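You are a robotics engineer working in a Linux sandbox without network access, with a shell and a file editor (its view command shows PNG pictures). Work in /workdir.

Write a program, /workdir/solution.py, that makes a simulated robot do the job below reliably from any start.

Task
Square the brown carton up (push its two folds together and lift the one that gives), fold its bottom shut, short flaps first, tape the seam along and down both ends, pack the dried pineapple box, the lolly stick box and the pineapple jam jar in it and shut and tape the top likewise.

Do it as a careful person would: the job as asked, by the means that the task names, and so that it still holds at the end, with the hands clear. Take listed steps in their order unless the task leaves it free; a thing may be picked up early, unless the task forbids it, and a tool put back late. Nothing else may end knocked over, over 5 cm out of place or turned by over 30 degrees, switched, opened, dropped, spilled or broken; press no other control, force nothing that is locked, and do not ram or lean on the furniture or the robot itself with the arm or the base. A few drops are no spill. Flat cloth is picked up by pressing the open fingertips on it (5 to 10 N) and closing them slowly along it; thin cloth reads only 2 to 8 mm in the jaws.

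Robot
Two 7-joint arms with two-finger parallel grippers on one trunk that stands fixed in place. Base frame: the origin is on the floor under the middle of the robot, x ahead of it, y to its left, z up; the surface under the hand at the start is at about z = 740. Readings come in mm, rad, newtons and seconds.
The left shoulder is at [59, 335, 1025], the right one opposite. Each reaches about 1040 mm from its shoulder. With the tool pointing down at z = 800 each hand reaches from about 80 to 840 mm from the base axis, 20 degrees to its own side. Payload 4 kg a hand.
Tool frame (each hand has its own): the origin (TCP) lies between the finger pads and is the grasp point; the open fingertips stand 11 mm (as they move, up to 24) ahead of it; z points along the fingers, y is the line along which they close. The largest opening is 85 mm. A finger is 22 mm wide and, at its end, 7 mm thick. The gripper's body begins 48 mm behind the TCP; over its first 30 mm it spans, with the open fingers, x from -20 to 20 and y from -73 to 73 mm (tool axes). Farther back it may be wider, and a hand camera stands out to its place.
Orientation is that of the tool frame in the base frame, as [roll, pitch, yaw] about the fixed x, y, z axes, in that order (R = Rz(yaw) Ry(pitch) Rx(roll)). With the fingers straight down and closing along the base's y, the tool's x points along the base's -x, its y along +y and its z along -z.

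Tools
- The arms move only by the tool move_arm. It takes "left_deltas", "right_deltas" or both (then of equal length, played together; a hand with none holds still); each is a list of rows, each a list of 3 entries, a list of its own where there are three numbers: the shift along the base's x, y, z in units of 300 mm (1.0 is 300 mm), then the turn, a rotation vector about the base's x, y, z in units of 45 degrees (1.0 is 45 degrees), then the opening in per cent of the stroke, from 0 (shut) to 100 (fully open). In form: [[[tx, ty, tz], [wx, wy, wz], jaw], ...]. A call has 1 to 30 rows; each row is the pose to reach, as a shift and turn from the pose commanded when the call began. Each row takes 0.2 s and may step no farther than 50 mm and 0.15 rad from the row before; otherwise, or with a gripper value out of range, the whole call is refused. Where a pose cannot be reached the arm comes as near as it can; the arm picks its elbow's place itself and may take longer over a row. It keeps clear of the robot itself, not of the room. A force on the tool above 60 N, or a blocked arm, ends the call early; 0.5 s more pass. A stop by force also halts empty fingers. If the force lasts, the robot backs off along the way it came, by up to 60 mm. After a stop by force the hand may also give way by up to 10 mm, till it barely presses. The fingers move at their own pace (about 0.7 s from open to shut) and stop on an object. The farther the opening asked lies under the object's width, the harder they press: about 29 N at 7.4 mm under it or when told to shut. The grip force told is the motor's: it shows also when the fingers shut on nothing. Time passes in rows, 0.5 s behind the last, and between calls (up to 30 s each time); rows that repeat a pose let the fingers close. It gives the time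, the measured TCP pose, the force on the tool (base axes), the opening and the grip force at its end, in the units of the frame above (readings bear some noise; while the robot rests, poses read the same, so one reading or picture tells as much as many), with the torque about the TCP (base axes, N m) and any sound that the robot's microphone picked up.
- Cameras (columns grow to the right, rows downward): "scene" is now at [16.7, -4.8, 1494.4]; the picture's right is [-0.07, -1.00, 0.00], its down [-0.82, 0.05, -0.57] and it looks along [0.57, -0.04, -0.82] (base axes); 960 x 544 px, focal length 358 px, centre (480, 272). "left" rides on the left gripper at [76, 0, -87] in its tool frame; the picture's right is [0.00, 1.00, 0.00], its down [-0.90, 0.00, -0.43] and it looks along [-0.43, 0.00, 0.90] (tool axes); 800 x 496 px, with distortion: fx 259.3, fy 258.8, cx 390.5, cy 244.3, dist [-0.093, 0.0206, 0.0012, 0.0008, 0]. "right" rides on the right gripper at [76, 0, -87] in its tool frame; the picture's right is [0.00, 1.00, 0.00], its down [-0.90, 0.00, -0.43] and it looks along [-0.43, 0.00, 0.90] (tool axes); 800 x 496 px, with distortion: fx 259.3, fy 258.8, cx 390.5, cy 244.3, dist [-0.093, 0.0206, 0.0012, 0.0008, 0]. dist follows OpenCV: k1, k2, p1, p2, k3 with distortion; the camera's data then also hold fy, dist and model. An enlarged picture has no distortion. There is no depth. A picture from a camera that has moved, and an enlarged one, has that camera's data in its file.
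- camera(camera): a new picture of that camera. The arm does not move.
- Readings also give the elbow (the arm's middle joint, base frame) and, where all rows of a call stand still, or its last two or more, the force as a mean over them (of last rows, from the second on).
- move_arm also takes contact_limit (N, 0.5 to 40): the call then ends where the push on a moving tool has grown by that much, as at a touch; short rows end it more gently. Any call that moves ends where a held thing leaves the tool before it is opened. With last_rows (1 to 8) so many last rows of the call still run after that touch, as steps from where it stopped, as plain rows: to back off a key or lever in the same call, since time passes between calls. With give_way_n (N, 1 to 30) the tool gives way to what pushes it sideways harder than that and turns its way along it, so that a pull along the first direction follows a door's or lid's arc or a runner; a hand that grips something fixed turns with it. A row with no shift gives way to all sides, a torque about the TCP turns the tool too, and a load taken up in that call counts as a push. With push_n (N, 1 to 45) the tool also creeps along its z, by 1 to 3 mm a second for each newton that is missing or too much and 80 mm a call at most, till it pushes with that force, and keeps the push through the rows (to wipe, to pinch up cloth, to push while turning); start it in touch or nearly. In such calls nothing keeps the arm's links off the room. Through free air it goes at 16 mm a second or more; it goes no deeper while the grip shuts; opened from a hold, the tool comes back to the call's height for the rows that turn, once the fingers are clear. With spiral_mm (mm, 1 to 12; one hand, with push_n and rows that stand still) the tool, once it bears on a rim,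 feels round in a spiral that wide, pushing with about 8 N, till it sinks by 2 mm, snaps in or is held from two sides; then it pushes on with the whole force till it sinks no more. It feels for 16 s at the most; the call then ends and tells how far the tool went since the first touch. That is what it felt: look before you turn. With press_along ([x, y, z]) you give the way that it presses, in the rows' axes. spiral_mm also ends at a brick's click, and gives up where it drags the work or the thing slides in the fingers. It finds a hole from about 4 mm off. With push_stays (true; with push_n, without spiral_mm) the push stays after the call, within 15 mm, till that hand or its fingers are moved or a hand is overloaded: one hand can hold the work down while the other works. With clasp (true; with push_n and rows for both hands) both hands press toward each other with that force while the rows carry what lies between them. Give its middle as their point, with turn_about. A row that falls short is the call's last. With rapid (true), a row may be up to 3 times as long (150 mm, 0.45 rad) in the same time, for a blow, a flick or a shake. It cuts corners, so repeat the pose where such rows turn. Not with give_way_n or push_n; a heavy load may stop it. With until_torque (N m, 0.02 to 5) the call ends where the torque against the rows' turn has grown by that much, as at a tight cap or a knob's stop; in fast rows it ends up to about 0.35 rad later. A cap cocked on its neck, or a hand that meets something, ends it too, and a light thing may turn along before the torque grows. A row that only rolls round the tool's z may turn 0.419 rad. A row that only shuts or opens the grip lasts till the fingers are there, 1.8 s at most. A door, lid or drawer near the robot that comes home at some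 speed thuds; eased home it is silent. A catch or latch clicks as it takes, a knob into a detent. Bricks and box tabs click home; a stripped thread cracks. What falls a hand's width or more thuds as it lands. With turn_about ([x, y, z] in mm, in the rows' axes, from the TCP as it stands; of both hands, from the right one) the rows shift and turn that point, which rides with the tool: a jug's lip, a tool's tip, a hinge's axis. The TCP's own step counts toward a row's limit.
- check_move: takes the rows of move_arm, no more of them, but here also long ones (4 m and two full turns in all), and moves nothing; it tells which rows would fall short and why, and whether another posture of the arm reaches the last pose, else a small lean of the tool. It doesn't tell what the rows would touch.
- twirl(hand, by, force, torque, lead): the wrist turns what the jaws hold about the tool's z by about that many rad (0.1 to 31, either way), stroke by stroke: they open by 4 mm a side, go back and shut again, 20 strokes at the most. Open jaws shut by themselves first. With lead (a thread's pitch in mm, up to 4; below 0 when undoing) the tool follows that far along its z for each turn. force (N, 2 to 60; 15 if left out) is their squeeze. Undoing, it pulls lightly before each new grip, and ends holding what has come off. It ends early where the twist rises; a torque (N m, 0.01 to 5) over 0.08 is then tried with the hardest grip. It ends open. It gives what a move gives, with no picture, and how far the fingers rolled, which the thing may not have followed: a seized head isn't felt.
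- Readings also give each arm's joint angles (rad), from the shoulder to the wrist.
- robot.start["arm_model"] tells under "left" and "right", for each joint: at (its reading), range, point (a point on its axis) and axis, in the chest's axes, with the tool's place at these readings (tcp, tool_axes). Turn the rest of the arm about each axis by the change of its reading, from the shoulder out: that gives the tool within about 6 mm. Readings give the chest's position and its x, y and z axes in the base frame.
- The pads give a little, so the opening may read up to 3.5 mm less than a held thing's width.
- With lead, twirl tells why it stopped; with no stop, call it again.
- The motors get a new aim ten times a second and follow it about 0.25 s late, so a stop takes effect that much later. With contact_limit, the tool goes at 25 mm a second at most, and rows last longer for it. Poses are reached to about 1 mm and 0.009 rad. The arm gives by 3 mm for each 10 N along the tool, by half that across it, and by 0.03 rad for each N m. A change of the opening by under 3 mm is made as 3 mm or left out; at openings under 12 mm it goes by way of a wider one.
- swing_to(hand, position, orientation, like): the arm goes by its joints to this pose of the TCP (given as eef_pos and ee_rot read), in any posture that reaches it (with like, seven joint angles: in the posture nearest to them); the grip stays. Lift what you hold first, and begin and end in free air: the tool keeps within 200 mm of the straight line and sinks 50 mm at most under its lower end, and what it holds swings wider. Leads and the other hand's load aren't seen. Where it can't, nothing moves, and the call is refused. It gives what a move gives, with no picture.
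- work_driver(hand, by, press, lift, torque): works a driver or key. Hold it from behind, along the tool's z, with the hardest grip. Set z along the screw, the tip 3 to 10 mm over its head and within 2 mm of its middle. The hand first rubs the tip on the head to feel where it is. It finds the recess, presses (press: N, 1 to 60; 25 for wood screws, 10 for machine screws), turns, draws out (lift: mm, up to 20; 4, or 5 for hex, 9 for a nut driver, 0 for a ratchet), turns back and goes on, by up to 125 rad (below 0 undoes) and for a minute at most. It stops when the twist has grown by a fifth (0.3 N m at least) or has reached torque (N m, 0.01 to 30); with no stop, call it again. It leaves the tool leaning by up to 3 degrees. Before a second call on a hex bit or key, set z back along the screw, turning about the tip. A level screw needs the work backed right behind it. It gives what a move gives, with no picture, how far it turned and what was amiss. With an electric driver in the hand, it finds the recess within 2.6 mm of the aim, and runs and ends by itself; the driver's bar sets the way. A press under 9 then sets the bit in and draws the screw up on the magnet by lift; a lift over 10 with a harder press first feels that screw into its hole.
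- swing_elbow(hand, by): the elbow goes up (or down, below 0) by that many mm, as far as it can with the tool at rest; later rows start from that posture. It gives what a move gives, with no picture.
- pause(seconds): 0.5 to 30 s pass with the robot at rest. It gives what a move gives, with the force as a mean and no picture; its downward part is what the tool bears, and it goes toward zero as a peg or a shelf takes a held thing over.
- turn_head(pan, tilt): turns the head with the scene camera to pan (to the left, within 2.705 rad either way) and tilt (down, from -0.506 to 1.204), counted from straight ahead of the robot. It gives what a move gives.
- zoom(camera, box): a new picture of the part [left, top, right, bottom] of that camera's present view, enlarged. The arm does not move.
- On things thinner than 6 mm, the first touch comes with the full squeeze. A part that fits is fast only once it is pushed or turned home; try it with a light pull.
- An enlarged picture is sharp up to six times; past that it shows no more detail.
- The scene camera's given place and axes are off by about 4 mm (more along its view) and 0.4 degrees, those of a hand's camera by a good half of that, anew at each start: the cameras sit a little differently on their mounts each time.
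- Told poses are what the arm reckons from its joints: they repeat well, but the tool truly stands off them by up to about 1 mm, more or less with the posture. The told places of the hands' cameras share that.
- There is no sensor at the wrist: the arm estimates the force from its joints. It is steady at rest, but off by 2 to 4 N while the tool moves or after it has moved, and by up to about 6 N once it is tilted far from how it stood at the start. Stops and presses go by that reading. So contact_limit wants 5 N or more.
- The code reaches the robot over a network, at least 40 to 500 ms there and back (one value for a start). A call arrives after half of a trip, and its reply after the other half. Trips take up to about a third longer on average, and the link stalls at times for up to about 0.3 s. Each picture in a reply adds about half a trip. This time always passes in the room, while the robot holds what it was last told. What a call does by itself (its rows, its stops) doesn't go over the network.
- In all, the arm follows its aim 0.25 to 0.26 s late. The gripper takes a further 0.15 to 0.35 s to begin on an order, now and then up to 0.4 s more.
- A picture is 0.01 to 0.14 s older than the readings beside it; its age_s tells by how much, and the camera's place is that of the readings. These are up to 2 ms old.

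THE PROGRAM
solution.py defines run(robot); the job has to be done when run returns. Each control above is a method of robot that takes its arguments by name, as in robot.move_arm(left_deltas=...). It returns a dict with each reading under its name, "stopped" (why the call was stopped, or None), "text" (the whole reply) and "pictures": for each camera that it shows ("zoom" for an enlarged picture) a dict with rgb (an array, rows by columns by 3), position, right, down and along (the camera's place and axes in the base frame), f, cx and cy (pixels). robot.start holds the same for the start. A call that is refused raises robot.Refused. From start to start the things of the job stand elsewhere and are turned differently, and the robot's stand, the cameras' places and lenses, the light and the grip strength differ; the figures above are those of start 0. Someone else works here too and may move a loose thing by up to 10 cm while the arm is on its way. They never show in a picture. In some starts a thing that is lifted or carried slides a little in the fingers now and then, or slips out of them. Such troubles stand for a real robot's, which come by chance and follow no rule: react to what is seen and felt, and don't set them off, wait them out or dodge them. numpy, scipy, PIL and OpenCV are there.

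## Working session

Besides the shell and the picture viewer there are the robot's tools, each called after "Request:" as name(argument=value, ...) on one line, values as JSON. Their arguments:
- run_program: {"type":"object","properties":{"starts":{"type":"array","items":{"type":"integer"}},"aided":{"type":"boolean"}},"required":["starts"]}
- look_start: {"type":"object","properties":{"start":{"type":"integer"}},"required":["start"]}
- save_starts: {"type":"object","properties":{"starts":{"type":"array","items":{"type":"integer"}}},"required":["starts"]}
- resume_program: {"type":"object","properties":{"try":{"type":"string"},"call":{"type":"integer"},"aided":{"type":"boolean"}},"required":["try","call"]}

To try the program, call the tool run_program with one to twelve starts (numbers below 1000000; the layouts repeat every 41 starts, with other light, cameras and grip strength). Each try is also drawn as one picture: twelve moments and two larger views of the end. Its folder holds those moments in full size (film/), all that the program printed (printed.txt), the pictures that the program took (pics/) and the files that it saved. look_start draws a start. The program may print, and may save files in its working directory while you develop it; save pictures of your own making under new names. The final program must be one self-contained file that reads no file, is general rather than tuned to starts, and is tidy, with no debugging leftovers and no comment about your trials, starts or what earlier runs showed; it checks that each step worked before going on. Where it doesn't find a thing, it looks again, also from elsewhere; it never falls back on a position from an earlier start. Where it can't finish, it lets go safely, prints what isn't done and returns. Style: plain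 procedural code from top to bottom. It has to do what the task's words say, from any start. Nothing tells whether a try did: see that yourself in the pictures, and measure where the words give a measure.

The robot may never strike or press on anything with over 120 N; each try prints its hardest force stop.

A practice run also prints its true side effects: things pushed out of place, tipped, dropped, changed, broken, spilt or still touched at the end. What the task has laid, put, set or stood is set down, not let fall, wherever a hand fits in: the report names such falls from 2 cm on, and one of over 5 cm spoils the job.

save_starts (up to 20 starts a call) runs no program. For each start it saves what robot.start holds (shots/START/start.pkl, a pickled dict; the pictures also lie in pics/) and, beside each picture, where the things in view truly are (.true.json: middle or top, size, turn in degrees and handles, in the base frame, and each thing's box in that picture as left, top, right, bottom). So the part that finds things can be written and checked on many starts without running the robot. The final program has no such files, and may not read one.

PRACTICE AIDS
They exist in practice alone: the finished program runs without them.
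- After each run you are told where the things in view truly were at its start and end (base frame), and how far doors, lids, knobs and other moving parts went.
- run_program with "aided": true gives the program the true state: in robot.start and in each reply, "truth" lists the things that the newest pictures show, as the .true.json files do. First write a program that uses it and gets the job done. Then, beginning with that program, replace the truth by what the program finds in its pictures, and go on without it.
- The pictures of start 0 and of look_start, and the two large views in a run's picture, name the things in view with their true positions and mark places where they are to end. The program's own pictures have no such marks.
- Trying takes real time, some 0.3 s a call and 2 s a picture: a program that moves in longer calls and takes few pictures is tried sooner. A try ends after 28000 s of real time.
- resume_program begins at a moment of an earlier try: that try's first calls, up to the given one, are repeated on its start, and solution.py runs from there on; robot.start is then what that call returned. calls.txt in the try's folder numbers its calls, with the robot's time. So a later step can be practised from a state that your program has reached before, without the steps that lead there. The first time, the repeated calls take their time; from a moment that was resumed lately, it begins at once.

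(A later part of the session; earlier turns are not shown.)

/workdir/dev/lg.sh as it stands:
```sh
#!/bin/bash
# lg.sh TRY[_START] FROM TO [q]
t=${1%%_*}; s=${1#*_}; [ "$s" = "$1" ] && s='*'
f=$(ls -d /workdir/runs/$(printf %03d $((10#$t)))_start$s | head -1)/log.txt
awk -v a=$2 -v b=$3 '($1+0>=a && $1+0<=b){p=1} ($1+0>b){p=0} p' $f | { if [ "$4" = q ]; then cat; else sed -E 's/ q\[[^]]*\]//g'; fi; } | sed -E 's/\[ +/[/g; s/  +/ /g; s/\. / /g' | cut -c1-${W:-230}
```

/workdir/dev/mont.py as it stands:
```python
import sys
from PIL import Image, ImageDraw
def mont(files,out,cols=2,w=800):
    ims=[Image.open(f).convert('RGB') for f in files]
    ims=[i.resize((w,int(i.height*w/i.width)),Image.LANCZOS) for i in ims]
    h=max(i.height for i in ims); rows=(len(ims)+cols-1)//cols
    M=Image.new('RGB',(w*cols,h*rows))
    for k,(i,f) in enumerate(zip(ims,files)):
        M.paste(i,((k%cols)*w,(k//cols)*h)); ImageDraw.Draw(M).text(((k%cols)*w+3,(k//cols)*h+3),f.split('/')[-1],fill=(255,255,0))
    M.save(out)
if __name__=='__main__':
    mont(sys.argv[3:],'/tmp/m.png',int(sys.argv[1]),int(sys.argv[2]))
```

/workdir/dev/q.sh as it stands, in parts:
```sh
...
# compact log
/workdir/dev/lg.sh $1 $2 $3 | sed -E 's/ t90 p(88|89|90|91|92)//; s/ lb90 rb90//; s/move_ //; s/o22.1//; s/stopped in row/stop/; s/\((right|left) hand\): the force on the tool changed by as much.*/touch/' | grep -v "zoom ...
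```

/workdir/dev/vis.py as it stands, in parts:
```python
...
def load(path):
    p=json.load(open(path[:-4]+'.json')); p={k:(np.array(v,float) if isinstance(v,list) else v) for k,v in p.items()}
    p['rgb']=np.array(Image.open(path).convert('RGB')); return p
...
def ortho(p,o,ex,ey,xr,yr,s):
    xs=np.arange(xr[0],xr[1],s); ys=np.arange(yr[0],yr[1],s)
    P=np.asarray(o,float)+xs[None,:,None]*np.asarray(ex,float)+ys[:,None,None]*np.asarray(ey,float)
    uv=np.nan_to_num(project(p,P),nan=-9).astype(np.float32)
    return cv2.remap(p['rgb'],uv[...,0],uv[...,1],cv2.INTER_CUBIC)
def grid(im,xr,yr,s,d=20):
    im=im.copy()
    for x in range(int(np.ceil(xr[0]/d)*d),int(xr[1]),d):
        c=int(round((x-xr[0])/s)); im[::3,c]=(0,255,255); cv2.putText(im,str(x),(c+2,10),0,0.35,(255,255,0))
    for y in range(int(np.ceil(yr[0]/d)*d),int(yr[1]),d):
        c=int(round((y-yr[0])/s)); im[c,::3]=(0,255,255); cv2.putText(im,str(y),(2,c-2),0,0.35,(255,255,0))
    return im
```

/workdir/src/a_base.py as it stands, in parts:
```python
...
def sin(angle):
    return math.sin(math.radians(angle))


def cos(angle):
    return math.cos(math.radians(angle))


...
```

```bash
cd /workdir && for s in 2 17 26 30 36; do echo "--- $s"; W=400 dev/lg.sh 51_$s 0 999 | grep -E "press_on|tape_half|^hang" | grep -v "zoom\|camera" | awk '/press_on/||/rip|snap/||/^hang/' | sed -E 's/move_ //; s/ t90 p(88|89|90|91|92)//; s/stopped in row/stop/; s/\((right|left) hand\): the force on the tool changed by as much as was asked[^|]*/touch/; s/C\[[^]]*\] y-?[0-9]+//; s/o2[0-9.]+\/[0-9]+//; s/\|l [^|]*//' | cut -c1-130; done | head -150
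```

```text
--- 2
hang 104.6 [-125.1 -17.1 -6.1] -0.4 True 32.6
hang 115.3 [-124.8 -16 -10 ] 0.1 True 32.4
hang 115.5 [-124.2 -16.7 -9.5] -0.1 True 32.1
90 t278 press_on:584  bb90 fb90 lb90 rb90 |r [425 -212 1198] F[1 0 -1]  heard: rip stop 13 touch
91 t279 press_on:586  bb90 fb90 lb90 rb90 |r [426 -214 1197] F[2 -1 5] 
92 t285 tape_half:608  bb90 fb90 lb90 rb90 |r [430 -332 1198] F[0 2 4]  heard: rip, rip, rip
94 t295 press_on:584  bb90 fb90 lb90 rb90 |r [440 -606 951] F[2 -1 -1]  heard: rip stop 15 touch
95 t296 press_on:586  bb90 fb90 lb90 rb90 |r [439 -605 953] F[2 -6 0] 
96 t300 tape_half:613  bb90 fb90 lb90 rb90 |r [439 -605 906] F[2 -6 0]  heard: rip
97 t305 tape_half:614  bb90 fb90 lb90 rb90 |r [435 -509 1232] F[0 -1 -5]  heard: snap
hang 110.1 [-125 -16.4 -8.2] -0.2 True 32.4
hang 110.7 [-131.9 -16 -8.6] 0.3 True 32.1
145 t440 press_on:584  bb90 fb90 lb90 rb90 |r [421 -215 1204] F[1 0 -1]  heard: rip stop 12 touch
146 t442 press_on:586  bb90 fb90 lb90 rb90 |r [422 -216 1204] F[1 1 6] 
147 t448 tape_half:608  bb90 fb90 lb90 rb90 |r [419 -335 1201] F[0 -1 -2]  heard: rip, rip, rip
149 t458 press_on:584  bb90 fb90 lb90 rb90 |r [415 -613 954] F[2 0 -1]  heard: rip stop 15 touch
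150 t460 press_on:586  bb90 fb90 lb90 rb90 |r [413 -613 954] F[1 -7 0] 
151 t463 tape_half:613  bb90 fb90 lb90 rb90 |r [413 -613 907] F[2 -6 1]  heard: rip
152 t468 tape_half:614  bb90 fb90 lb90 rb90 |r [416 -510 1240] F[-1 -1 -5]  heard: snap
hang 104.3 [-125.3 -16.8 -6.7] 0.0 True 32.2
hang 115.7 [-125.6 -17.9 -10.9] -0.1 True 32.2
hang 116.0 [-124.5 -16.3 -10.1] -0.0 True 32.3
281 t847 press_on:584  bb90 bt90 fb90 ft90 lb90 lt90 rb90 rt90 |r [419 -213 1119] F[1 0 -1]  heard: rip stop 12 touch
282 t849 press_on:586  bb90 bt90 fb90 ft90 lb90 lt90 rb90 rt90 |r [419 -214 1118] F[0 0 7] 
283 t854 tape_half:608  bb90 bt90 fb90 ft90 lb90 lt90 rb90 rt90 |r [420 -333 1119] F[1 3 5]  heard: rip, rip, rip, rip
285 t864 press_on:584  bb90 bt90 fb90 ft90 lb90 lt90 rb90 rt90 |r [420 -610 872] F[1 1 -1]  heard: rip stop 14 touch
286 t866 press_on:586  bb90 bt90 fb90 ft90 lb90 lt90 rb90 rt90 |r [418 -609 875] F[2 -4 -3] 
287 t867 press_on:584  bb90 bt90 fb90 ft90 lb90 lt90 rb90 rt90 |r [418 -609 875] F[3 -1 -2]  stop 3 touch
288 t869 press_on:586  bb90 bt90 fb90 ft90 lb90 lt90 rb90 rt90 |r [418 -610 874] F[2 -7 -2] 
289 t872 tape_half:613  bb90 bt90 fb90 ft90 lb90 lt90 rb90 rt90 |r [419 -609 828] F[2 -6 1]  heard: rip, snap, rip
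290 t878 tape_half:614  bb90 bt90 fb90 ft90 lb90 lt90 rb90 rt90 |r [418 -509 1154] F[0 -1 -4]  heard: snap
hang 104.1 [-124.8 -16.7 -4.6] -0.3 True 32.1
hang 113.2 [-124.2 -16.8 -7.9] 0.0 True 32.3
hang 113.4 [-124.9 -16.6 -7 ] 0.4 True 32.0
342 t1024 press_on:584  bb90 bt90 fb90 ft90 lb90 lt90 rb90 rt90 |r [423 -215 1119] F[1 2 -1]  heard: rip stop 14 touch
343 t1026 press_on:586  bb90 bt90 fb90 ft90 lb90 lt90 rb90 rt90 |r [423 -215 1119] F[0 0 6] 
344 t1031 tape_half:608  bb90 bt90 fb90 ft90 lb90 lt90 rb90 rt90 |r [422 -334 1116] F[0 0 -2]  heard: rip, rip, rip
346 t1041 press_on:584  bb90 bt90 fb90 ft90 lb90 lt90 rb90 rt90 |r [422 -609 873] F[2 -1 0]  heard: rip stop 14 touch
347 t1043 press_on:586  bb90 bt90 fb90 ft90 lb90 lt90 rb90 rt90 |r [422 -608 874] F[1 -5 -1] 
348 t1046 tape_half:613  bb90 bt90 fb90 ft90 lb90 lt90 rb90 rt90 |r [422 -608 828] F[2 -6 1]  heard: rip, rip, snap, rip
349 t1052 tape_half:614  bb90 bt90 fb90 ft90 lb90 lt90 rb90 rt90 |r [423 -509 1154] F[1 1 -5]  heard: snap
--- 17
hang 108.4 [-126 -16.3 -6.4] 0.1 True 33.9
hang 108.2 [-126.4 -15.9 -6.9] 0.4 True 33.9
96 t251 press_on:584  bb90 fb90 lb90 rb90 |r [428 -228 1200] F[-2 1 2]  heard: rip stop 12 touch
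97 t253 press_on:586  bb90 fb90 lb90 rb90 |r [429 -227 1200] F[-2 1 8] 
98 t258 tape_half:608  bb90 fb90 lb90 rb90 |r [432 -348 1196] F[-3 0 -3]  heard: rip, rip, rip, rip
100 t267 press_on:584  bb90 fb90 lb90 rb90 |r [442 -621 952] F[-5 0 -1]  heard: rip stop 15 touch
101 t269 press_on:586  bb90 fb90 lb90 rb90 |r [441 -621 954] F[-5 -6 0] 
102 t272 tape_half:613  bb90 fb90 lb90 rb90 |r [441 -621 907] F[-4 -7 1]  heard: rip, rip
103 t277 tape_half:614  bb90 fb90 lb90 rb90 |r [438 -522 1235] F[-3 0 -2]  heard: snap
hang 108.1 [-126.6 -16.1 -5.5] -0.1 True 33.9
hang 108.2 [-125.7 -16.8 -5.6] -0.2 True 33.8
151 t399 press_on:584  bb90 fb90 lb90 rb90 |r [424 -228 1199] F[-1 3 -2]  heard: rip stop 12 touch
152 t401 press_on:586  bb90 fb90 lb90 rb90 |r [425 -228 1199] F[-2 2 6] 
153 t406 tape_half:608  bb90 fb90 lb90 rb90 |r [425 -347 1200] F[-2 2 6]  heard: rip, rip, rip, rip
155 t415 press_on:584  bb90 fb90 lb90 rb90 |r [425 -622 952] F[-6 1 0]  heard: rip stop 14 touch
156 t416 press_on:586  bb90 fb90 lb90 rb90 |r [424 -621 953] F[-5 -4 2] 
157 t419 tape_half:613  bb90 fb90 lb90 rb90 |r [423 -621 906] F[-4 -4 0]  heard: rip, rip
158 t424 tape_half:614  bb90 fb90 lb90 rb90 |r [424 -523 1234] F[-3 2 -2]  heard: snap
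hang 109.2 [-126.8 -16.7 -6.4] -0.5 True 33.7
hang 109.2 [-126.4 -15.9 -5.9] -0.0 True 33.8
281 t742 press_on:584  bb90 bt90 fb90 ft90 lb90 lt90 rb90 rt90 |r [418 -227 1121] F[-3 2 1]  heard: rip stop 13 touch
282 t744 press_on:586  bb90 bt90 fb90 ft90 lb90 lt90 rb90 rt90 |r [419 -227 1121] F[-3 2 7] 
283 t748 tape_half:608  bb90 bt90 fb90 ft90 lb90 lt90 rb90 rt90 |r [419 -346 1121] F[-3 2 7]  heard: rip, rip, rip
285 t758 press_on:584  bb90 bt90 fb90 ft90 lb90 lt90 rb90 rt90 |r [419 -622 874] F[-5 1 1]  heard: rip stop 16 touch
286 t759 press_on:586  bb90 bt90 fb90 ft90 lb90 lt90 rb90 rt90 |r [419 -622 874] F[-5 -7 1] 
287 t762 tape_half:613  bb90 bt90 fb90 ft90 lb90 lt90 rb90 rt90 |r [420 -622 828] F[-3 -7 2]  heard: rip, snap, rip
288 t767 tape_half:614  bb90 bt90 fb90 ft90 lb90 lt90 rb90 rt90 |r [419 -522 1155] F[-2 1 -2]  heard: snap
hang 108.3 [-127.3 -16.1 -6.5] 0.2 True 33.6
hang 108.2 [-126.6 -16.2 -6.8] -0.1 True 33.7
336 t886 press_on:584  bb90 bt90 fb90 ft90 lb90 lt90 rb90 rt90 |r [423 -228 1120] F[-3 2 0]  heard: rip stop 13 touch
337 t887 press_on:586  bb90 bt90 fb90 ft90 lb90 lt90 rb90 rt90 |r [423 -228 1120] F[-4 1 8] 
338 t892 tape_half:608  bb90 bt90 fb90 ft90 lb90 lt90 rb90 rt90 |r [423 -349 1119] F[-1 -1 0]  heard: rip, rip, rip
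340 t901 press_on:584  bb90 bt90 fb90 ft90 lb90 lt90 rb90 rt90 |r [424 -623 874] F[-5 -1 -1]  stop 15 touch
341 t903 press_on:586  bb90 bt90 fb90 ft90 lb90 lt90 rb90 rt90 |r [422 -622 875] F[-4 -5 1]  heard: rip
342 t906 tape_half:613  bb90 bt90 fb90 ft90 lb90 lt90 rb90 rt90 |r [422 -622 829] F[-3 -5 0]  heard: rip, snap, rip
343 t911 tape_half:614  bb90 bt90 fb90 ft90 lb90 lt90 rb90 rt90 |r [422 -524 1156] F[-3 0 -3]  heard: snap
--- 26
hang 107.2 [-126.2 -15.7 -7.6] 0.3 True 21.7
hang 111.1 [-125.6 -17.1 -8.8] -0.2 True 21.5
hang 111.1 [-125.8 -17 -9 ] -0.0 True 21.2
90 t244 press_on:584  bb90 fb90 lb90 rb90 |r [425 -199 1199] F[0 0 -2]  heard: rip stop 12 touch
91 t245 press_on:586  bb90 fb90 lb90 rb90 |r [425 -198 1198] F[0 0 5] 
92 t250 tape_half:608  bb90 fb90 lb90 rb90 |r [427 -317 1199] F[-1 2 5]  heard: rip, rip, rip
94 t260 press_on:584  bb90 fb90 lb90 rb90 |r [432 -590 951] F[1 3 -2]  heard: rip stop 15 touch
95 t262 press_on:586  bb90 fb90 lb90 rb90 |r [430 -590 953] F[1 -3 -2] 
96 t265 tape_half:613  bb90 fb90 lb90 rb90 |r [431 -590 907] F[0 -4 -1]  heard: rip, rip
97 t270 tape_half:614  bb90 fb90 lb90 rb90 |r [429 -493 1234] F[1 1 -4]  heard: snap
hang 105.5 [-126.3 -15.8 -5.3] 0.2 True 22.0
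hang 113.4 [-125.5 -16 -7.7] 0.1 True 21.5
hang 113.8 [-126.3 -16.3 -8.5] 0.2 True 21.2
149 t395 press_on:584  bb90 fb90 lb90 rb90 |r [421 -198 1199] F[0 0 -3]  heard: rip stop 12 touch
150 t396 press_on:586  bb90 fb90 lb90 rb90 |r [422 -197 1199] F[-1 0 5] 
151 t401 tape_half:608  bb90 fb90 lb90 rb90 |r [422 -317 1200] F[1 2 2]  heard: rip, rip, rip, rip
153 t411 press_on:584  bb90 fb90 lb90 rb90 |r [423 -591 953] F[-1 1 -2]  heard: rip stop 16 touch
154 t412 press_on:586  bb90 fb90 lb90 rb90 |r [420 -590 953] F[-1 -5 -2] 
155 t415 tape_half:613  bb90 fb90 lb90 rb90 |r [420 -590 907] F[1 -5 -1]  heard: rip, rip
156 t421 tape_half:614  bb90 fb90 lb90 rb90 |r [421 -493 1234] F[0 0 -6]  heard: snap
hang 107.2 [-125.7 -16.5 -5.8] -0.4 True 21.7
hang 114.8 [-125.7 -16.6 -8.1] -0.3 True 21.8
hang 114.8 [-126.3 -16.9 -8.3] 0.1 True 21.7
285 t752 press_on:584  bb90 bt90 fb90 ft90 lb90 lt90 rb90 rt90 |r [420 -199 1121] F[-1 0 -1]  heard: rip stop 12 touch
286 t754 press_on:586  bb90 bt90 fb90 ft90 lb90 lt90 rb90 rt90 |r [421 -199 1120] F[-2 -1 6] 
287 t758 tape_half:608  bb90 bt90 fb90 ft90 lb90 lt90 rb90 rt90 |r [421 -318 1120] F[1 2 5]  heard: rip, rip, rip
289 t768 press_on:584  bb90 bt90 fb90 ft90 lb90 lt90 rb90 rt90 |r [422 -591 872] F[1 2 -2]  heard: rip stop 17 touch
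290 t769 press_on:586  bb90 bt90 fb90 ft90 lb90 lt90 rb90 rt90 |r [420 -591 874] F[2 -3 -2] 
291 t772 tape_half:613  bb90 bt90 fb90 ft90 lb90 lt90 rb90 rt90 |r [420 -591 827] F[0 -5 -1]  heard: rip, rip, snap, rip
292 t777 tape_half:614  bb90 bt90 fb90 ft90 lb90 lt90 rb90 rt90 |r [420 -494 1156] F[-1 0 -5]  heard: snap
hang 105.5 [-126.6 -16.5 -7 ] -0.3 True 22.2
hang 114.0 [-125.6 -16.3 -9.6] 0.2 True 22.1
hang 114.3 [-126.1 -15.7 -9.6] 0.3 True 21.5
344 t902 press_on:584  bb90 bt90 fb90 ft90 lb90 lt90 rb90 rt90 |r [420 -197 1120] F[0 0 -3]  heard: rip stop 13 touch
345 t904 press_on:586  bb90 bt90 fb90 ft90 lb90 lt90 rb90 rt90 |r [420 -196 1120] F[0 0 5] 
346 t908 tape_half:608  bb90 bt90 fb90 ft90 lb90 lt90 rb90 rt90 |r [420 -315 1120] F[1 2 6]  heard: rip, rip, rip, rip
348 t919 press_on:584  bb90 bt90 fb90 ft90 lb90 lt90 rb90 rt90 |r [420 -590 875] F[0 3 -2]  heard: rip stop 15 touch
349 t920 press_on:586  bb90 bt90 fb90 ft90 lb90 lt90 rb90 rt90 |r [419 -590 875] F[0 -2 -2] 
350 t923 tape_half:613  bb90 bt90 fb90 ft90 lb90 lt90 rb90 rt90 |r [419 -590 828] F[0 -3 -2]  heard: rip, snap, rip
351 t928 tape_half:614  bb90 bt90 fb90 ft90 lb90 lt90 rb90 rt90 |r [418 -492 1155] F[-1 0 -4]  heard: snap
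--- 30
hang 108.2 [-126.4 -14.9 -5.4] 0.1 True 36.8
hang 108.7 [-126.2 -17.4 -6.5] 0.3 True 37.0
83 t235 press_on:584  bb90 fb90 lb90 rb90 |r [428 -199 1200] F[-1 1 -1]  heard: rip stop 13 touch
84 t237 press_on:586  bb90 fb90 lb90 rb90 |r [428 -199 1199] F[-4 0 6] 
85 t242 tape_half:608  bb90 fb90 lb90 rb90 |r [432 -319 1196] F[-1 0 -4]  heard: rip, rip, rip
87 t252 press_on:584  bb90 fb90 lb90 rb90 |r [442 -590 950] F[-2 -1 -8]  heard: rip stop 16 touch
88 t253 press_on:586  bb90 fb90 lb90 rb90 |r [442 -590 952] F[-2 -6 -8] 
89 t256 tape_half:613  bb90 fb90 lb90 rb90 |r [442 -590 906] F[-3 -4 -6]  heard: rip
90 t262 tape_half:614  bb90 fb90 lb90 rb90 |r [438 -494 1234] F[-2 0 -5]  heard: snap
hang 108.3 [-125.7 -16.2 -5.5] -0.6 True 36.5
hang 108.5 [-124.9 -16.4 -5.2] 0.5 True 37.0
138 t389 press_on:584  bb90 fb90 lb90 rb90 |r [424 -198 1198] F[-2 1 -3]  heard: rip stop 12 touch
139 t390 press_on:586  bb90 fb90 lb90 rb90 |r [425 -198 1198] F[-1 0 4] 
140 t395 tape_half:608  bb90 fb90 lb90 rb90 |r [425 -319 1194] F[-1 1 -3]  heard: rip, rip, rip
142 t404 press_on:584  bb90 fb90 lb90 rb90 |r [425 -596 952] F[-3 0 -7]  heard: rip stop 13 touch
143 t406 press_on:586  bb90 fb90 lb90 rb90 |r [424 -595 953] F[-4 -5 -6] 
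144 t409 tape_half:613  bb90 fb90 lb90 rb90 |r [424 -595 907] F[-3 -5 -5]  heard: rip
145 t414 tape_half:614  bb90 fb90 lb90 rb90 |r [425 -494 1234] F[0 0 -5]  heard: snap
--- 36
hang 105.0 [-126.1 -17.4 -6.4] 0.2 True 26.6
hang 114.6 [-125.1 -17.7 -9.4] -0.1 True 26.3
hang 114.5 [-125.1 -17.4 -7.6] -0.7 True 26.2
89 t277 press_on:584  bb90 fb90 lb90 rb90 |r [426 -196 1199] F[0 -2 1]  heard: rip stop 11 touch
90 t278 press_on:586  bb90 fb90 lb90 rb90 |r [426 -196 1198] F[1 -1 8] 
91 t284 tape_half:608  bb90 fb90 lb90 rb90 |r [428 -316 1199] F[-2 3 5]  heard: rip, rip, rip, rip
93 t294 press_on:584  bb90 fb90 lb90 rb90 |r [433 -590 951] F[0 2 -4]  heard: rip stop 15 touch
94 t295 press_on:586  bb90 fb90 lb90 rb90 |r [433 -589 952] F[0 -2 -3] 
95 t299 tape_half:613  bb90 fb90 lb90 rb90 |r [433 -589 906] F[0 -3 -2]  heard: rip, rip
96 t304 tape_half:614  bb90 fb90 lb90 rb90 |r [431 -491 1233] F[1 0 -5]  heard: snap
```

```bash
cd /workdir && cat > dev/idx.py <<'EOF'
"index of pictures in a run: (png, t-json dict)"
import glob,json,os,re
def index(run):
    d=glob.glob('/workdir/runs/'+run)[0]
    pics=sorted(p for p in glob.glob(d+'/pics/*.png') if not os.path.basename(p).startswith('000_'))
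    ts=sorted(glob.glob(d+'/t[0-9]*.json'))
    out=[]; T=[json.load(open(t)) for t in ts]
    # turn_head also gives a scene picture
    while len(pics)>len(T) and pics[0].endswith('scene.png') and pics[1].endswith('scene.png'): pics.pop(0)
    for p,t,n in zip(pics,T,ts): t['n']=int(os.path.basename(n)[1:4]); out.append((p,t))
    return out
if __name__=='__main__':
    import sys
    for p,t in index(sys.argv[1]): print(os.path.basename(p),t['n'],t['where'])
EOF
python3 dev/idx.py 051_start2 | head -30; python3 dev/idx.py 051_start2 | grep see_tail;  python3 dev/idx.py 051_start17 | grep see_tail; python3 dev/idx.py 051_start36 | grep see_tail
```

```text
011_scene.png 8 ['find_tray_edge:763', 'shot:754']
012_scene.png 9 ['zoom_on:756', 'shot:754']
013_zoom.png 10 ['spot_gun:766', 'zoom_on:758']
014_zoom.png 11 ['find_flat:777', 'zoom_on:758']
022_zoom.png 17 ['find_flat:777', 'zoom_on:758']
025_left.png 19 ['calibrate:786', 'shot:754']
026_right.png 20 ['calibrate:786', 'shot:754']
048_zoom.png 35 ['find_carton:779', 'zoom_on:758']
067_zoom.png 49 ['find_carton:779', 'zoom_on:758']
068_zoom.png 50 ['find_carton:779', 'zoom_on:758']
093_zoom.png 68 ['spot_gun:766', 'zoom_on:758']
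095_right.png 70 ['look_from_above:761', 'shot:754']
106_right.png 79 ['measure_hang:772', 'shot:754']
110_right.png 83 ['measure_hang:772', 'shot:754']
111_zoom.png 84 ['find_carton:779', 'zoom_on:758']
116_right.png 88 ['measure_hang:772', 'shot:754']
137_right.png 105 ['see_tail:788', 'shot:754']
139_zoom.png 107 ['find_carton:779', 'zoom_on:758']
150_zoom.png 117 ['find_carton:779', 'zoom_on:758']
162_zoom.png 127 ['spot_gun:766', 'zoom_on:758']
164_right.png 129 ['look_from_above:761', 'shot:754']
174_right.png 138 ['measure_hang:772', 'shot:754']
175_zoom.png 139 ['find_carton:779', 'zoom_on:758']
179_right.png 143 ['measure_hang:772', 'shot:754']
198_right.png 160 ['see_tail:788', 'shot:754']
201_zoom.png 162 ['find_carton:779', 'zoom_on:758']
218_zoom.png 178 ['find_carton:779', 'zoom_on:758']
219_zoom.png 179 ['find_carton:779', 'zoom_on:758']
231_zoom.png 190 ['find_carton:779', 'zoom_on:758']
232_zoom.png 191 ['find_carton:779', 'zoom_on:758']
137_right.png 105 ['see_tail:788', 'shot:754']
198_right.png 160 ['see_tail:788', 'shot:754']
347_right.png 298 ['see_tail:788', 'shot:754']
410_right.png 357 ['see_tail:788', 'shot:754']
141_right.png 111 ['see_tail:788', 'shot:754']
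203_right.png 166 ['see_tail:788', 'shot:754']
344_right.png 296 ['see_tail:788', 'shot:754']
402_right.png 351 ['see_tail:788', 'shot:754']
135_right.png 104 ['see_tail:788', 'shot:754']
201_right.png 163 ['see_tail:788', 'shot:754']
347_right.png 298 ['see_tail:788', 'shot:754']
410_right.png 357 ['see_tail:788', 'shot:754']
```

```bash
cd /workdir && python3 dev/mont.py 3 600 runs/051_start2/pics/{137,198,347}_right.png runs/051_start17/pics/{141,203,344}_right.png runs/051_start36/pics/{135,347,410}_right.png
```

```text
(no output)
```

View /tmp/m.png

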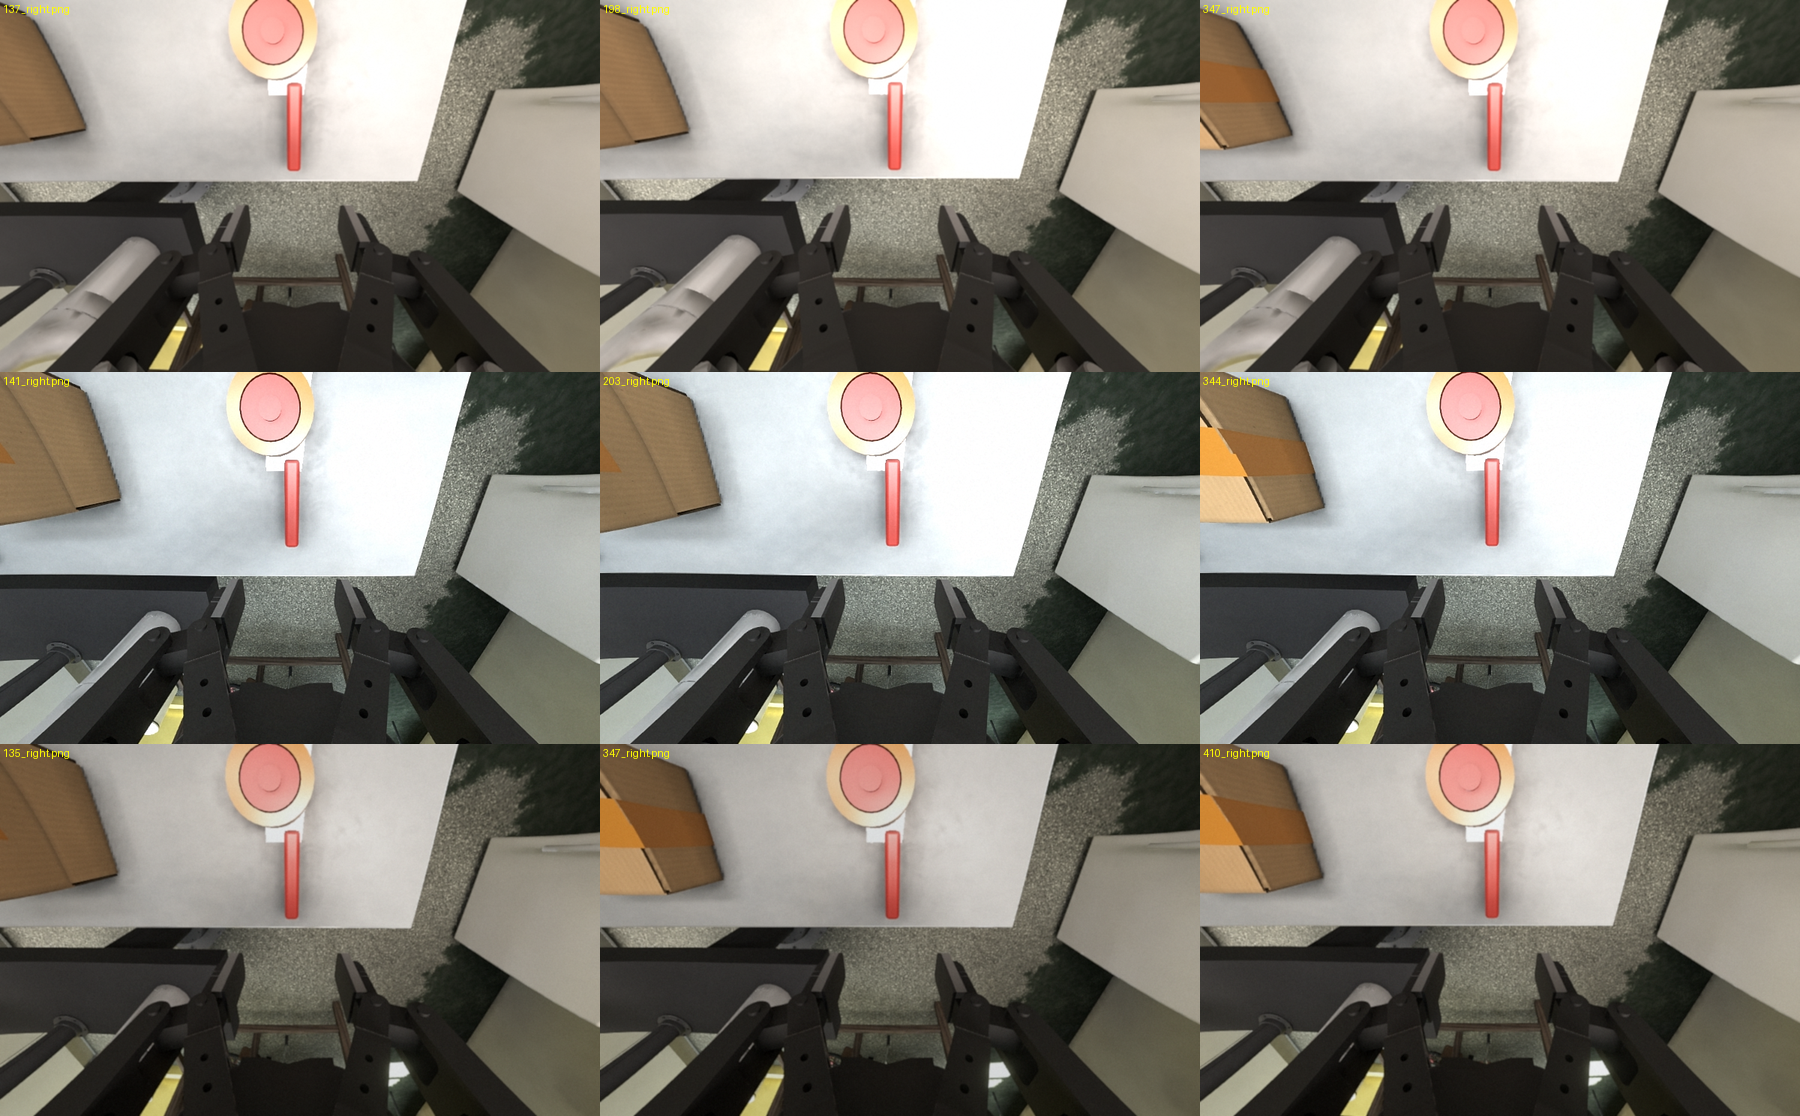

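```bash
cd /workdir && W=260 dev/lg.sh 51_36 336 352 | sed -E 's/ bb90 bt90 fb90 ft90 lb90 lt90 rb90 rt90//; s/move_ //' ; echo; W=260 dev/lg.sh 51_36 282 291 | sed -E 's/ bb90 bt90 fb90 ft90 lb90 lt90 rb90 rt90//; s/move_ //'; cat runs/051_start36/printed.txt | tail -5
```

```text
336 zoom scene find_carton:779 zoom_on:758
337 t1022 tape_half:598 C[429 -199 790.] y-90 t90 p89 |l [429 -111 925] F[2 1 0] o84.9/0
338 t1025 tape_half:599 C[429 -199 790.] y-90 t90 p89 |l [430 -111 854] F[-1 7 27] o85.6/2
339 t1030 tape_half:604 C[429 -199 790.] y-90 t90 p89 |r [421 -244 1149] F[0 0 -2] o22.1/26
340 camera right measure_hang:772 shot:754
hang 114.4 [-125.9 -17.2 -8.2] -0.4 True 26.5
341 t1033 tape_half:606 C[429 -199 790.] y-90 t90 p89 |r [421 -198 1134] F[0 0 -4] o22.1/26
342 t1036 press_on:584 C[429 -199 790.] y-90 t90 p89 |r [421 -198 1120] F[1 1 -3] o22.1/26 heard: rip stopped in row 12 (right hand): the force on the tool changed by as much as was asked; the commanded pose now li
343 t1038 press_on:586 C[429 -199 790.] y-90 t90 p89 |l [430 -111 854] F[-2 6 29] o85.6/1 |r [421 -198 1120] F[0 0 5] o22.1/26
344 t1043 tape_half:608 C[429 -199 790.] y-90 t90 p89 |r [421 -317 1120] F[0 1 5] o22.1/26 heard: rip, rip, rip
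345 t1049 tape_half:610 C[429 -199 790.] y-90 t90 p89 |r [420 -607 873] F[0 3 0] o22.1/26
346 t1052 press_on:584 C[429 -199.5 790 ] y-90 t90 p89 |r [421 -594 872] F[0 2 -2] o22.1/27 stopped in row 11 (right hand): the force on the tool changed by as much as was asked; the commanded pose now lies on the 
347 t1055 press_on:586 C[429 -199.5 790 ] y-90 t90 p89 |l [430 -111 854] F[-2 8 29] o85.6/2 |r [420 -592 874] F[0 -1 -1] o22.1/26
348 t1058 tape_half:613 C[429 -199.5 790 ] y-90 t90 p89 |r [420 -591 826] F[0 -1 -1] o22.1/26 heard: rip
349 t1065 tape_half:614 C[429.5 -199.5 790 ] y-90 t90 p89 |r [420 -493 1155] F[1 0 -5] o22.1/26 heard: snap
350 t1067 tape_half:615 C[429 -199.5 790 ] y-90 t90 p89 |l [429 -111 1004] F[2 1 -2] o85.1/0
351 t1071 rest:239 C[429 -199.5 790 ] y-90 t90 p89 |l [440 446 1103] F[0 0 0] o84.9/0
352 t1075 lay_gun:346 C[429 -199.5 790 ] y-90 t90 p89 |r [515 -618 1018] F[2 -1 -4] o22.1/26

282 t858 press_on:586 C[428.5 -199.5 790 ] y90 t90 p89 |l [429 -114 853] F[-1 6 32] o87.6/5 |r [422 -198 1123] F[1 2 -3] o22.1/26
283 t859 press_on:584 C[428.5 -199.5 790 ] y90 t90 p89 |r [422 -198 1121] F[-2 1 -2] o22.1/27 heard: rip stopped in row 4 (right hand): the force on the tool changed by as much as was asked; the commanded pose now 
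284 t861 press_on:586 C[428.5 -199.5 790 ] y90 t90 p89 |l [429 -114 853] F[-1 5 28] o87.2/4 |r [422 -198 1120] F[-1 0 6] o22.1/27
285 t867 tape_half:608 C[428.5 -199.5 790 ] y90 t90 p89 |r [422 -318 1117] F[0 -1 -3] o22.1/26 heard: rip, rip, rip
286 t874 tape_half:610 C[428.5 -199.5 790 ] y90 t90 p89 |r [422 -607 873] F[-1 3 -1] o22.1/27
287 t878 press_on:584 C[428.5 -199.5 790 ] y90 t90 p89 |r [422 -592 873] F[1 2 -2] o22.1/26 heard: rip stopped in row 15 (right hand): the force on the tool changed by as much as was asked; the commanded pose now l
288 t880 press_on:586 C[428.5 -199.5 790 ] y90 t90 p89 |l [429 -114 854] F[1 2 27] o86.5/2 |r [421 -592 873] F[1 -2 -2] o22.1/26
289 t883 tape_half:613 C[428.5 -199.5 790 ] y90 t90 p89 |r [421 -592 826] F[1 -4 0] o22.1/27 heard: rip, rip, snap, rip
290 t889 tape_half:614 C[428.5 -199.5 790 ] y90 t90 p89 |r [421 -494 1155] F[3 0 -4] o22.1/26 heard: snap
291 t892 tape_half:615 C[428.5 -199.5 790 ] y90 t90 p89 |l [429 -111 1003] F[1 0 0] o84.9/0
== end 370 1114.3 C[ 429.  -199.5  790. ] y-90 t90 p89 bb90 bt90 fb90 ft90 lb90 lt90 rb90 rt90
```

```bash
cd /workdir && python3 - <<'EOF'
import json
t=json.load(open('runs/051_start36/t357.json'))
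for k,v in t['all'].items(): print(k,{a:b for a,b in v.items() if a not in('name','box')})
EOF
```

```text
brown carton {'centre': [511.0, -199.0, 790.0], 'size': [220.0, 96.0, 4.0], 'yaw': -90.0, 'tilt': 90, 'foot_top_z': [742.0, 838.0]}
dried pineapple box {'centre': [430.0, -240.0, 767.0], 'size': [120.0, 52.0, 40.0], 'yaw': 90.0, 'tilt': 0, 'foot_top_z': [747.0, 787.0]}
brown carton inside {'top': [429.0, -198.0, 748.0], 'size': [208.0, 148.0], 'yaw': -90.0}
lolly stick box {'centre': [430.0, -241.0, 802.0], 'size': [125.0, 45.0, 30.0], 'yaw': 90.0, 'tilt': 0, 'foot_top_z': [787.0, 817.0]}
pineapple jam jar {'centre': [429.0, -140.0, 777.0], 'size': [52.0, 52.0, 60.0], 'yaw': 85.0, 'tilt': 0, 'foot_top_z': [747.0, 807.0]}
brown carton back bottom flap {'centre': [388.0, -200.0, 742.0], 'handles': [[420.0, -236.0, 742.0]], 'moves': 'turns', 'axis': [0.0, -1.0, 0.0], 'pivot': [347.0, -200.0, 742.0], 'now': 90.0, 'shut_open': [90.0, 0.0]}
brown carton back wall {'centre': [347.0, -200.0, 790.0], 'moves': 'turns', 'axis': [0.0, 0.0, -1.0], 'pivot': [349.0, -310.0, 790.0], 'now': 90.7, 'shut_open': [90.0, 0.0]}
brown carton back top flap {'centre': [388.0, -200.0, 838.0], 'handles': [[420.0, -200.0, 838.0]], 'moves': 'turns', 'axis': [0.0, 1.0, 0.0], 'pivot': [347.0, -200.0, 838.0], 'now': 90.3, 'shut_open': [90.0, 0.0]}
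brown carton front bottom flap {'centre': [470.0, -199.0, 742.0], 'handles': [[438.0, -163.0, 742.0]], 'moves': 'turns', 'axis': [0.0, 1.0, 0.0], 'pivot': [511.0, -199.0, 742.0], 'now': 90.0, 'shut_open': [90.0, 0.0]}
brown carton left bottom flap {'centre': [430.0, -128.0, 745.0], 'handles': [[405.0, -161.0, 745.0]], 'moves': 'turns', 'axis': [-1.0, -0.01, 0.0], 'pivot': [429.0, -88.0, 746.0], 'now': 89.7, 'shut_open': [90.0, 0.0]}
brown carton left wall {'centre': [429.0, -88.0, 790.0], 'moves': 'turns', 'axis': [0.0, 0.0, -1.0], 'pivot': [349.0, -90.0, 790.0], 'now': 89.3, 'shut_open': [90.0, 0.0]}
brown carton front top flap {'centre': [470.0, -199.0, 838.0], 'handles': [[438.0, -198.0, 838.0]], 'moves': 'turns', 'axis': [0.0, -1.0, 0.0], 'pivot': [511.0, -199.0, 838.0], 'now': 90.3, 'shut_open': [90.0, 0.0]}
brown carton left top flap {'centre': [430.0, -128.0, 834.0], 'handles': [[430.0, -161.0, 834.0]], 'moves': 'turns', 'axis': [1.0, 0.01, 0.0], 'pivot': [429.0, -88.0, 834.0], 'now': 90.0, 'shut_open': [90.0, 0.0]}
teal goods tray {'centre': [528.0, 156.0, 745.0], 'size': [180.0, 260.0, 11.0], 'yaw': -95.0, 'tilt': 0, 'foot_top_z': [740.0, 751.0]}
red tape gun {'centre': [436.0, -599.0, 769.0], 'size': [307.0, 125.0, 58.0], 'yaw': 0.0, 'tilt': 0, 'foot_top_z': [740.0, 798.0], 'handles': [[343.0, -616.0, 769.0]]}
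carton leaflet {'centre': [814.0, -128.0, 873.0], 'size': [420.0, 193.0, 265.0], 'yaw': -86.0, 'tilt': 0, 'foot_top_z': [740.0, 1005.0]}
brown carton right wall {'centre': [429.0, -311.0, 790.0], 'moves': 'turns', 'axis': [0.0, 0.0, -1.0], 'pivot': [509.0, -309.0, 790.0], 'now': 89.3, 'shut_open': [90.0, 0.0]}
brown carton right top flap {'centre': [429.0, -271.0, 834.0], 'handles': [[429.0, -238.0, 834.0]], 'moves': 'turns', 'axis': [-1.0, -0.01, 0.0], 'pivot': [429.0, -311.0, 834.0], 'now': 90.0, 'shut_open': [90.0, 0.0]}
brown carton right bottom flap {'centre': [429.0, -128.0, 745.0], 'handles': [[404.0, -161.0, 745.0]], 'moves': 'turns', 'axis': [-1.0, -0.01, 0.0], 'pivot': [429.0, -88.0, 746.0], 'now': 89.7, 'shut_open': [90.0, 0.0]}
```

```bash
cd /workdir && for s in 2 17 26 36; do python3 - <<EOF
import sys; sys.path.insert(0,'dev')
from idx import *
I=index('051_start$s')
z=[(p,t) for p,t in I if 'find_carton' in t['where'][0] and abs(((t['all']['brown carton']['yaw']+45)%180)-45)<20]
print(' '.join(p for p,t in z))
EOF
done > /tmp/l.txt; cat /tmp/l.txt | tr ' ' '\n' | xargs -n1 basename; python3 dev/mont.py 4 480 $(cat /tmp/l.txt)
```

```text
150_zoom.png
360_zoom.png
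155_zoom.png
356_zoom.png
149_zoom.png
361_zoom.png
149_zoom.png
360_zoom.png
```

View /tmp/m.png

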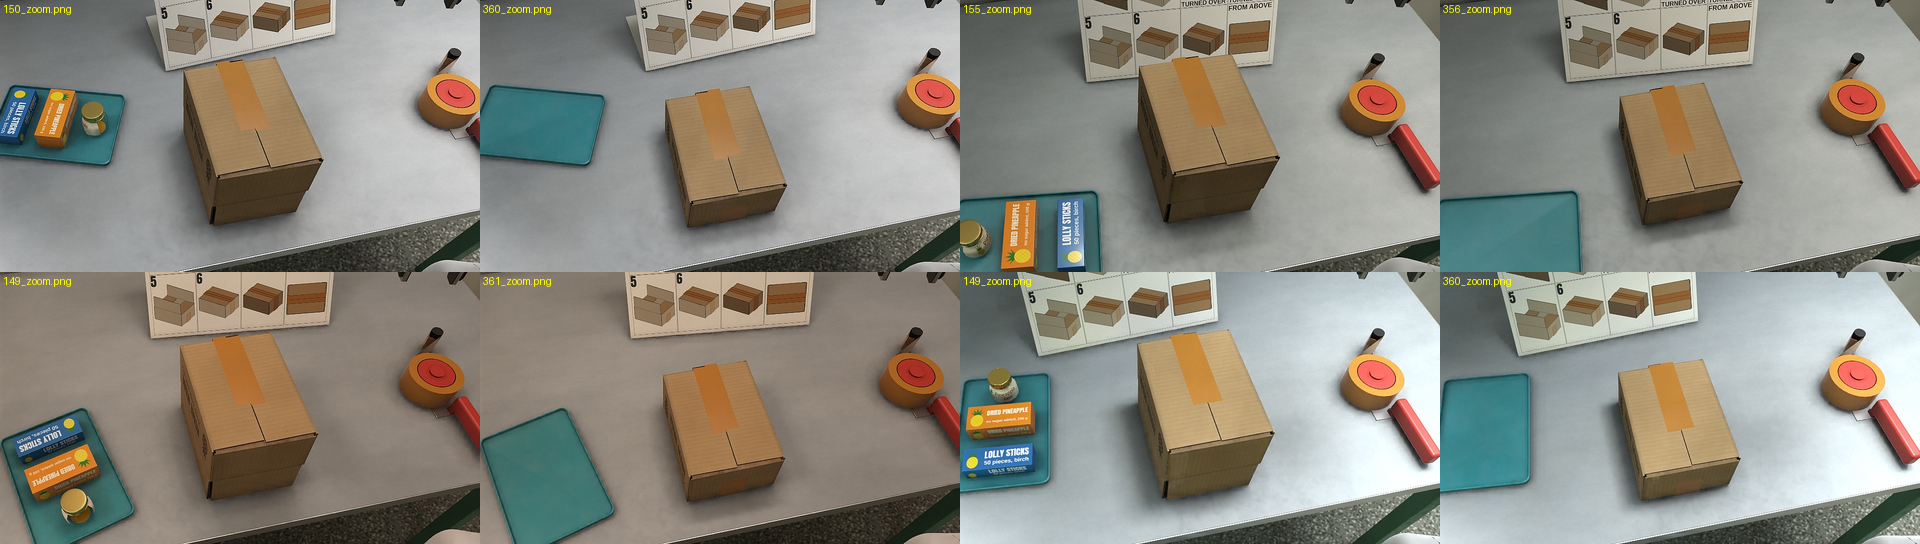

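```bash
cd /workdir && cat > /tmp/a.py <<'EOF'
import sys; sys.path.insert(0,'dev')
from idx import *; from vis import *
def box(t):
    T=t['all']; c=(np.array(T['brown carton']['centre'])+T['brown carton back wall']['centre'])/2; return c,T['brown carton']['yaw']
rows=[]
for s in (2,17,26,36):
    I=index(f'051_start{s}'); row=[]
    p,t=[(p,t) for p,t in I if 'find_carton' in t['where'][0] and abs(((t['all']['brown carton']['yaw']+45)%180)-45)<20][1]
    L=[(p,t,-1)]+[(p,t,1) for p,t in I if 'see_tail' in t['where'][0]]
    for p,t,k in L:
        c,y=box(t); y=(y+45)%180-45 if k<0 else -90+((y+180)%180-90); ex=np.array([np.cos(np.radians(y)),np.sin(np.radians(y)),0]); ey=np.cross([0,0,1],ex)
        im=ortho(load(p),c+ex*113.5*k,ey,[0,0,-1],(-90,90),(-60,60),.5).astype(float)
        im=np.clip(im*150/np.percentile(im[60:200,60:300,0],60),0,255).astype(np.uint8)
        row.append(grid(im,(-90,90),(-60,60),.5,50))
    rows.append(np.hstack(row))
Image.fromarray(np.vstack(rows)).save('/tmp/m.png')
EOF
python3 /tmp/a.py
```

```text
/tmp/a.py:13: RuntimeWarning: divide by zero encountered in divide
  im=np.clip(im*150/np.percentile(im[60:200,60:300,0],60),0,255).astype(np.uint8)
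/tmp/a.py:13: RuntimeWarning: invalid value encountered in divide
  im=np.clip(im*150/np.percentile(im[60:200,60:300,0],60),0,255).astype(np.uint8)
/tmp/a.py:13: RuntimeWarning: invalid value encountered in cast
  im=np.clip(im*150/np.percentile(im[60:200,60:300,0],60),0,255).astype(np.uint8)
```

View /tmp/m.png

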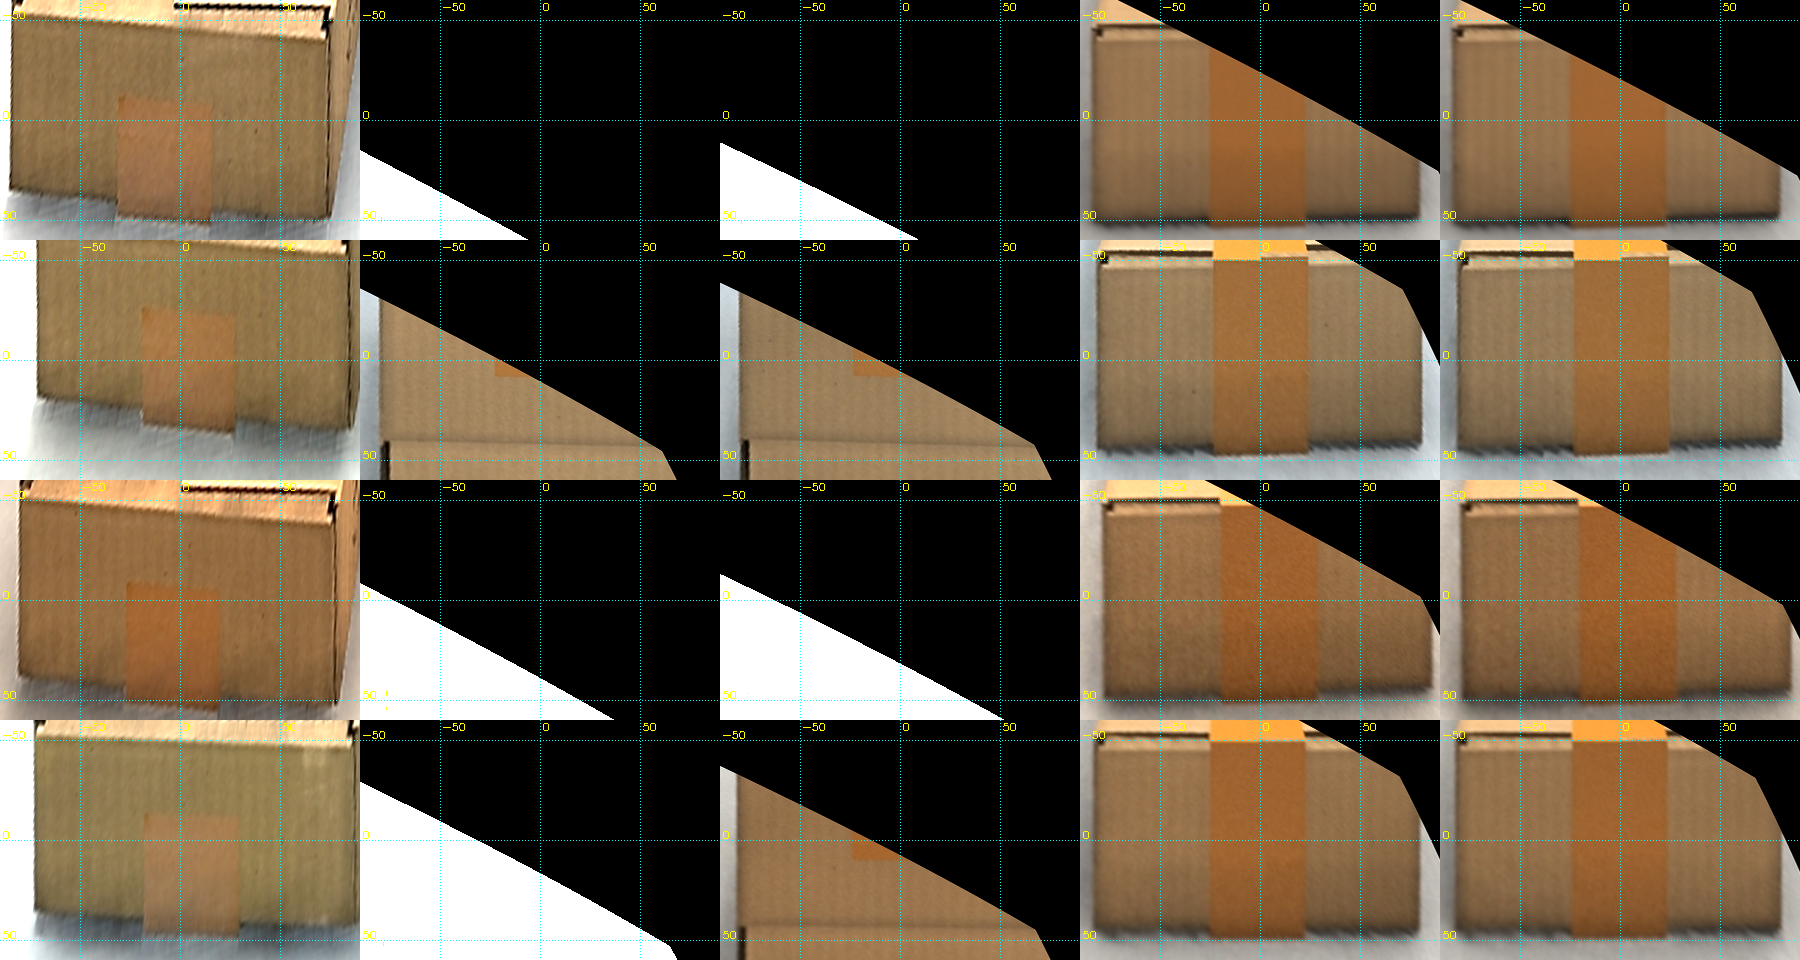

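```bash
cd /workdir; python3 dev/mont.py 4 480 runs/051_start2/pics/{014,022}_zoom.png runs/051_start2/pics/{025_left,026_right}.png runs/051_start2/pics/{048,067,111,218,231,233,274,323}_zoom.png runs/051_start2/pics/{236,253,269}_left.png runs/051_start2/pics/095_right.png
```

```text
(no output)
```

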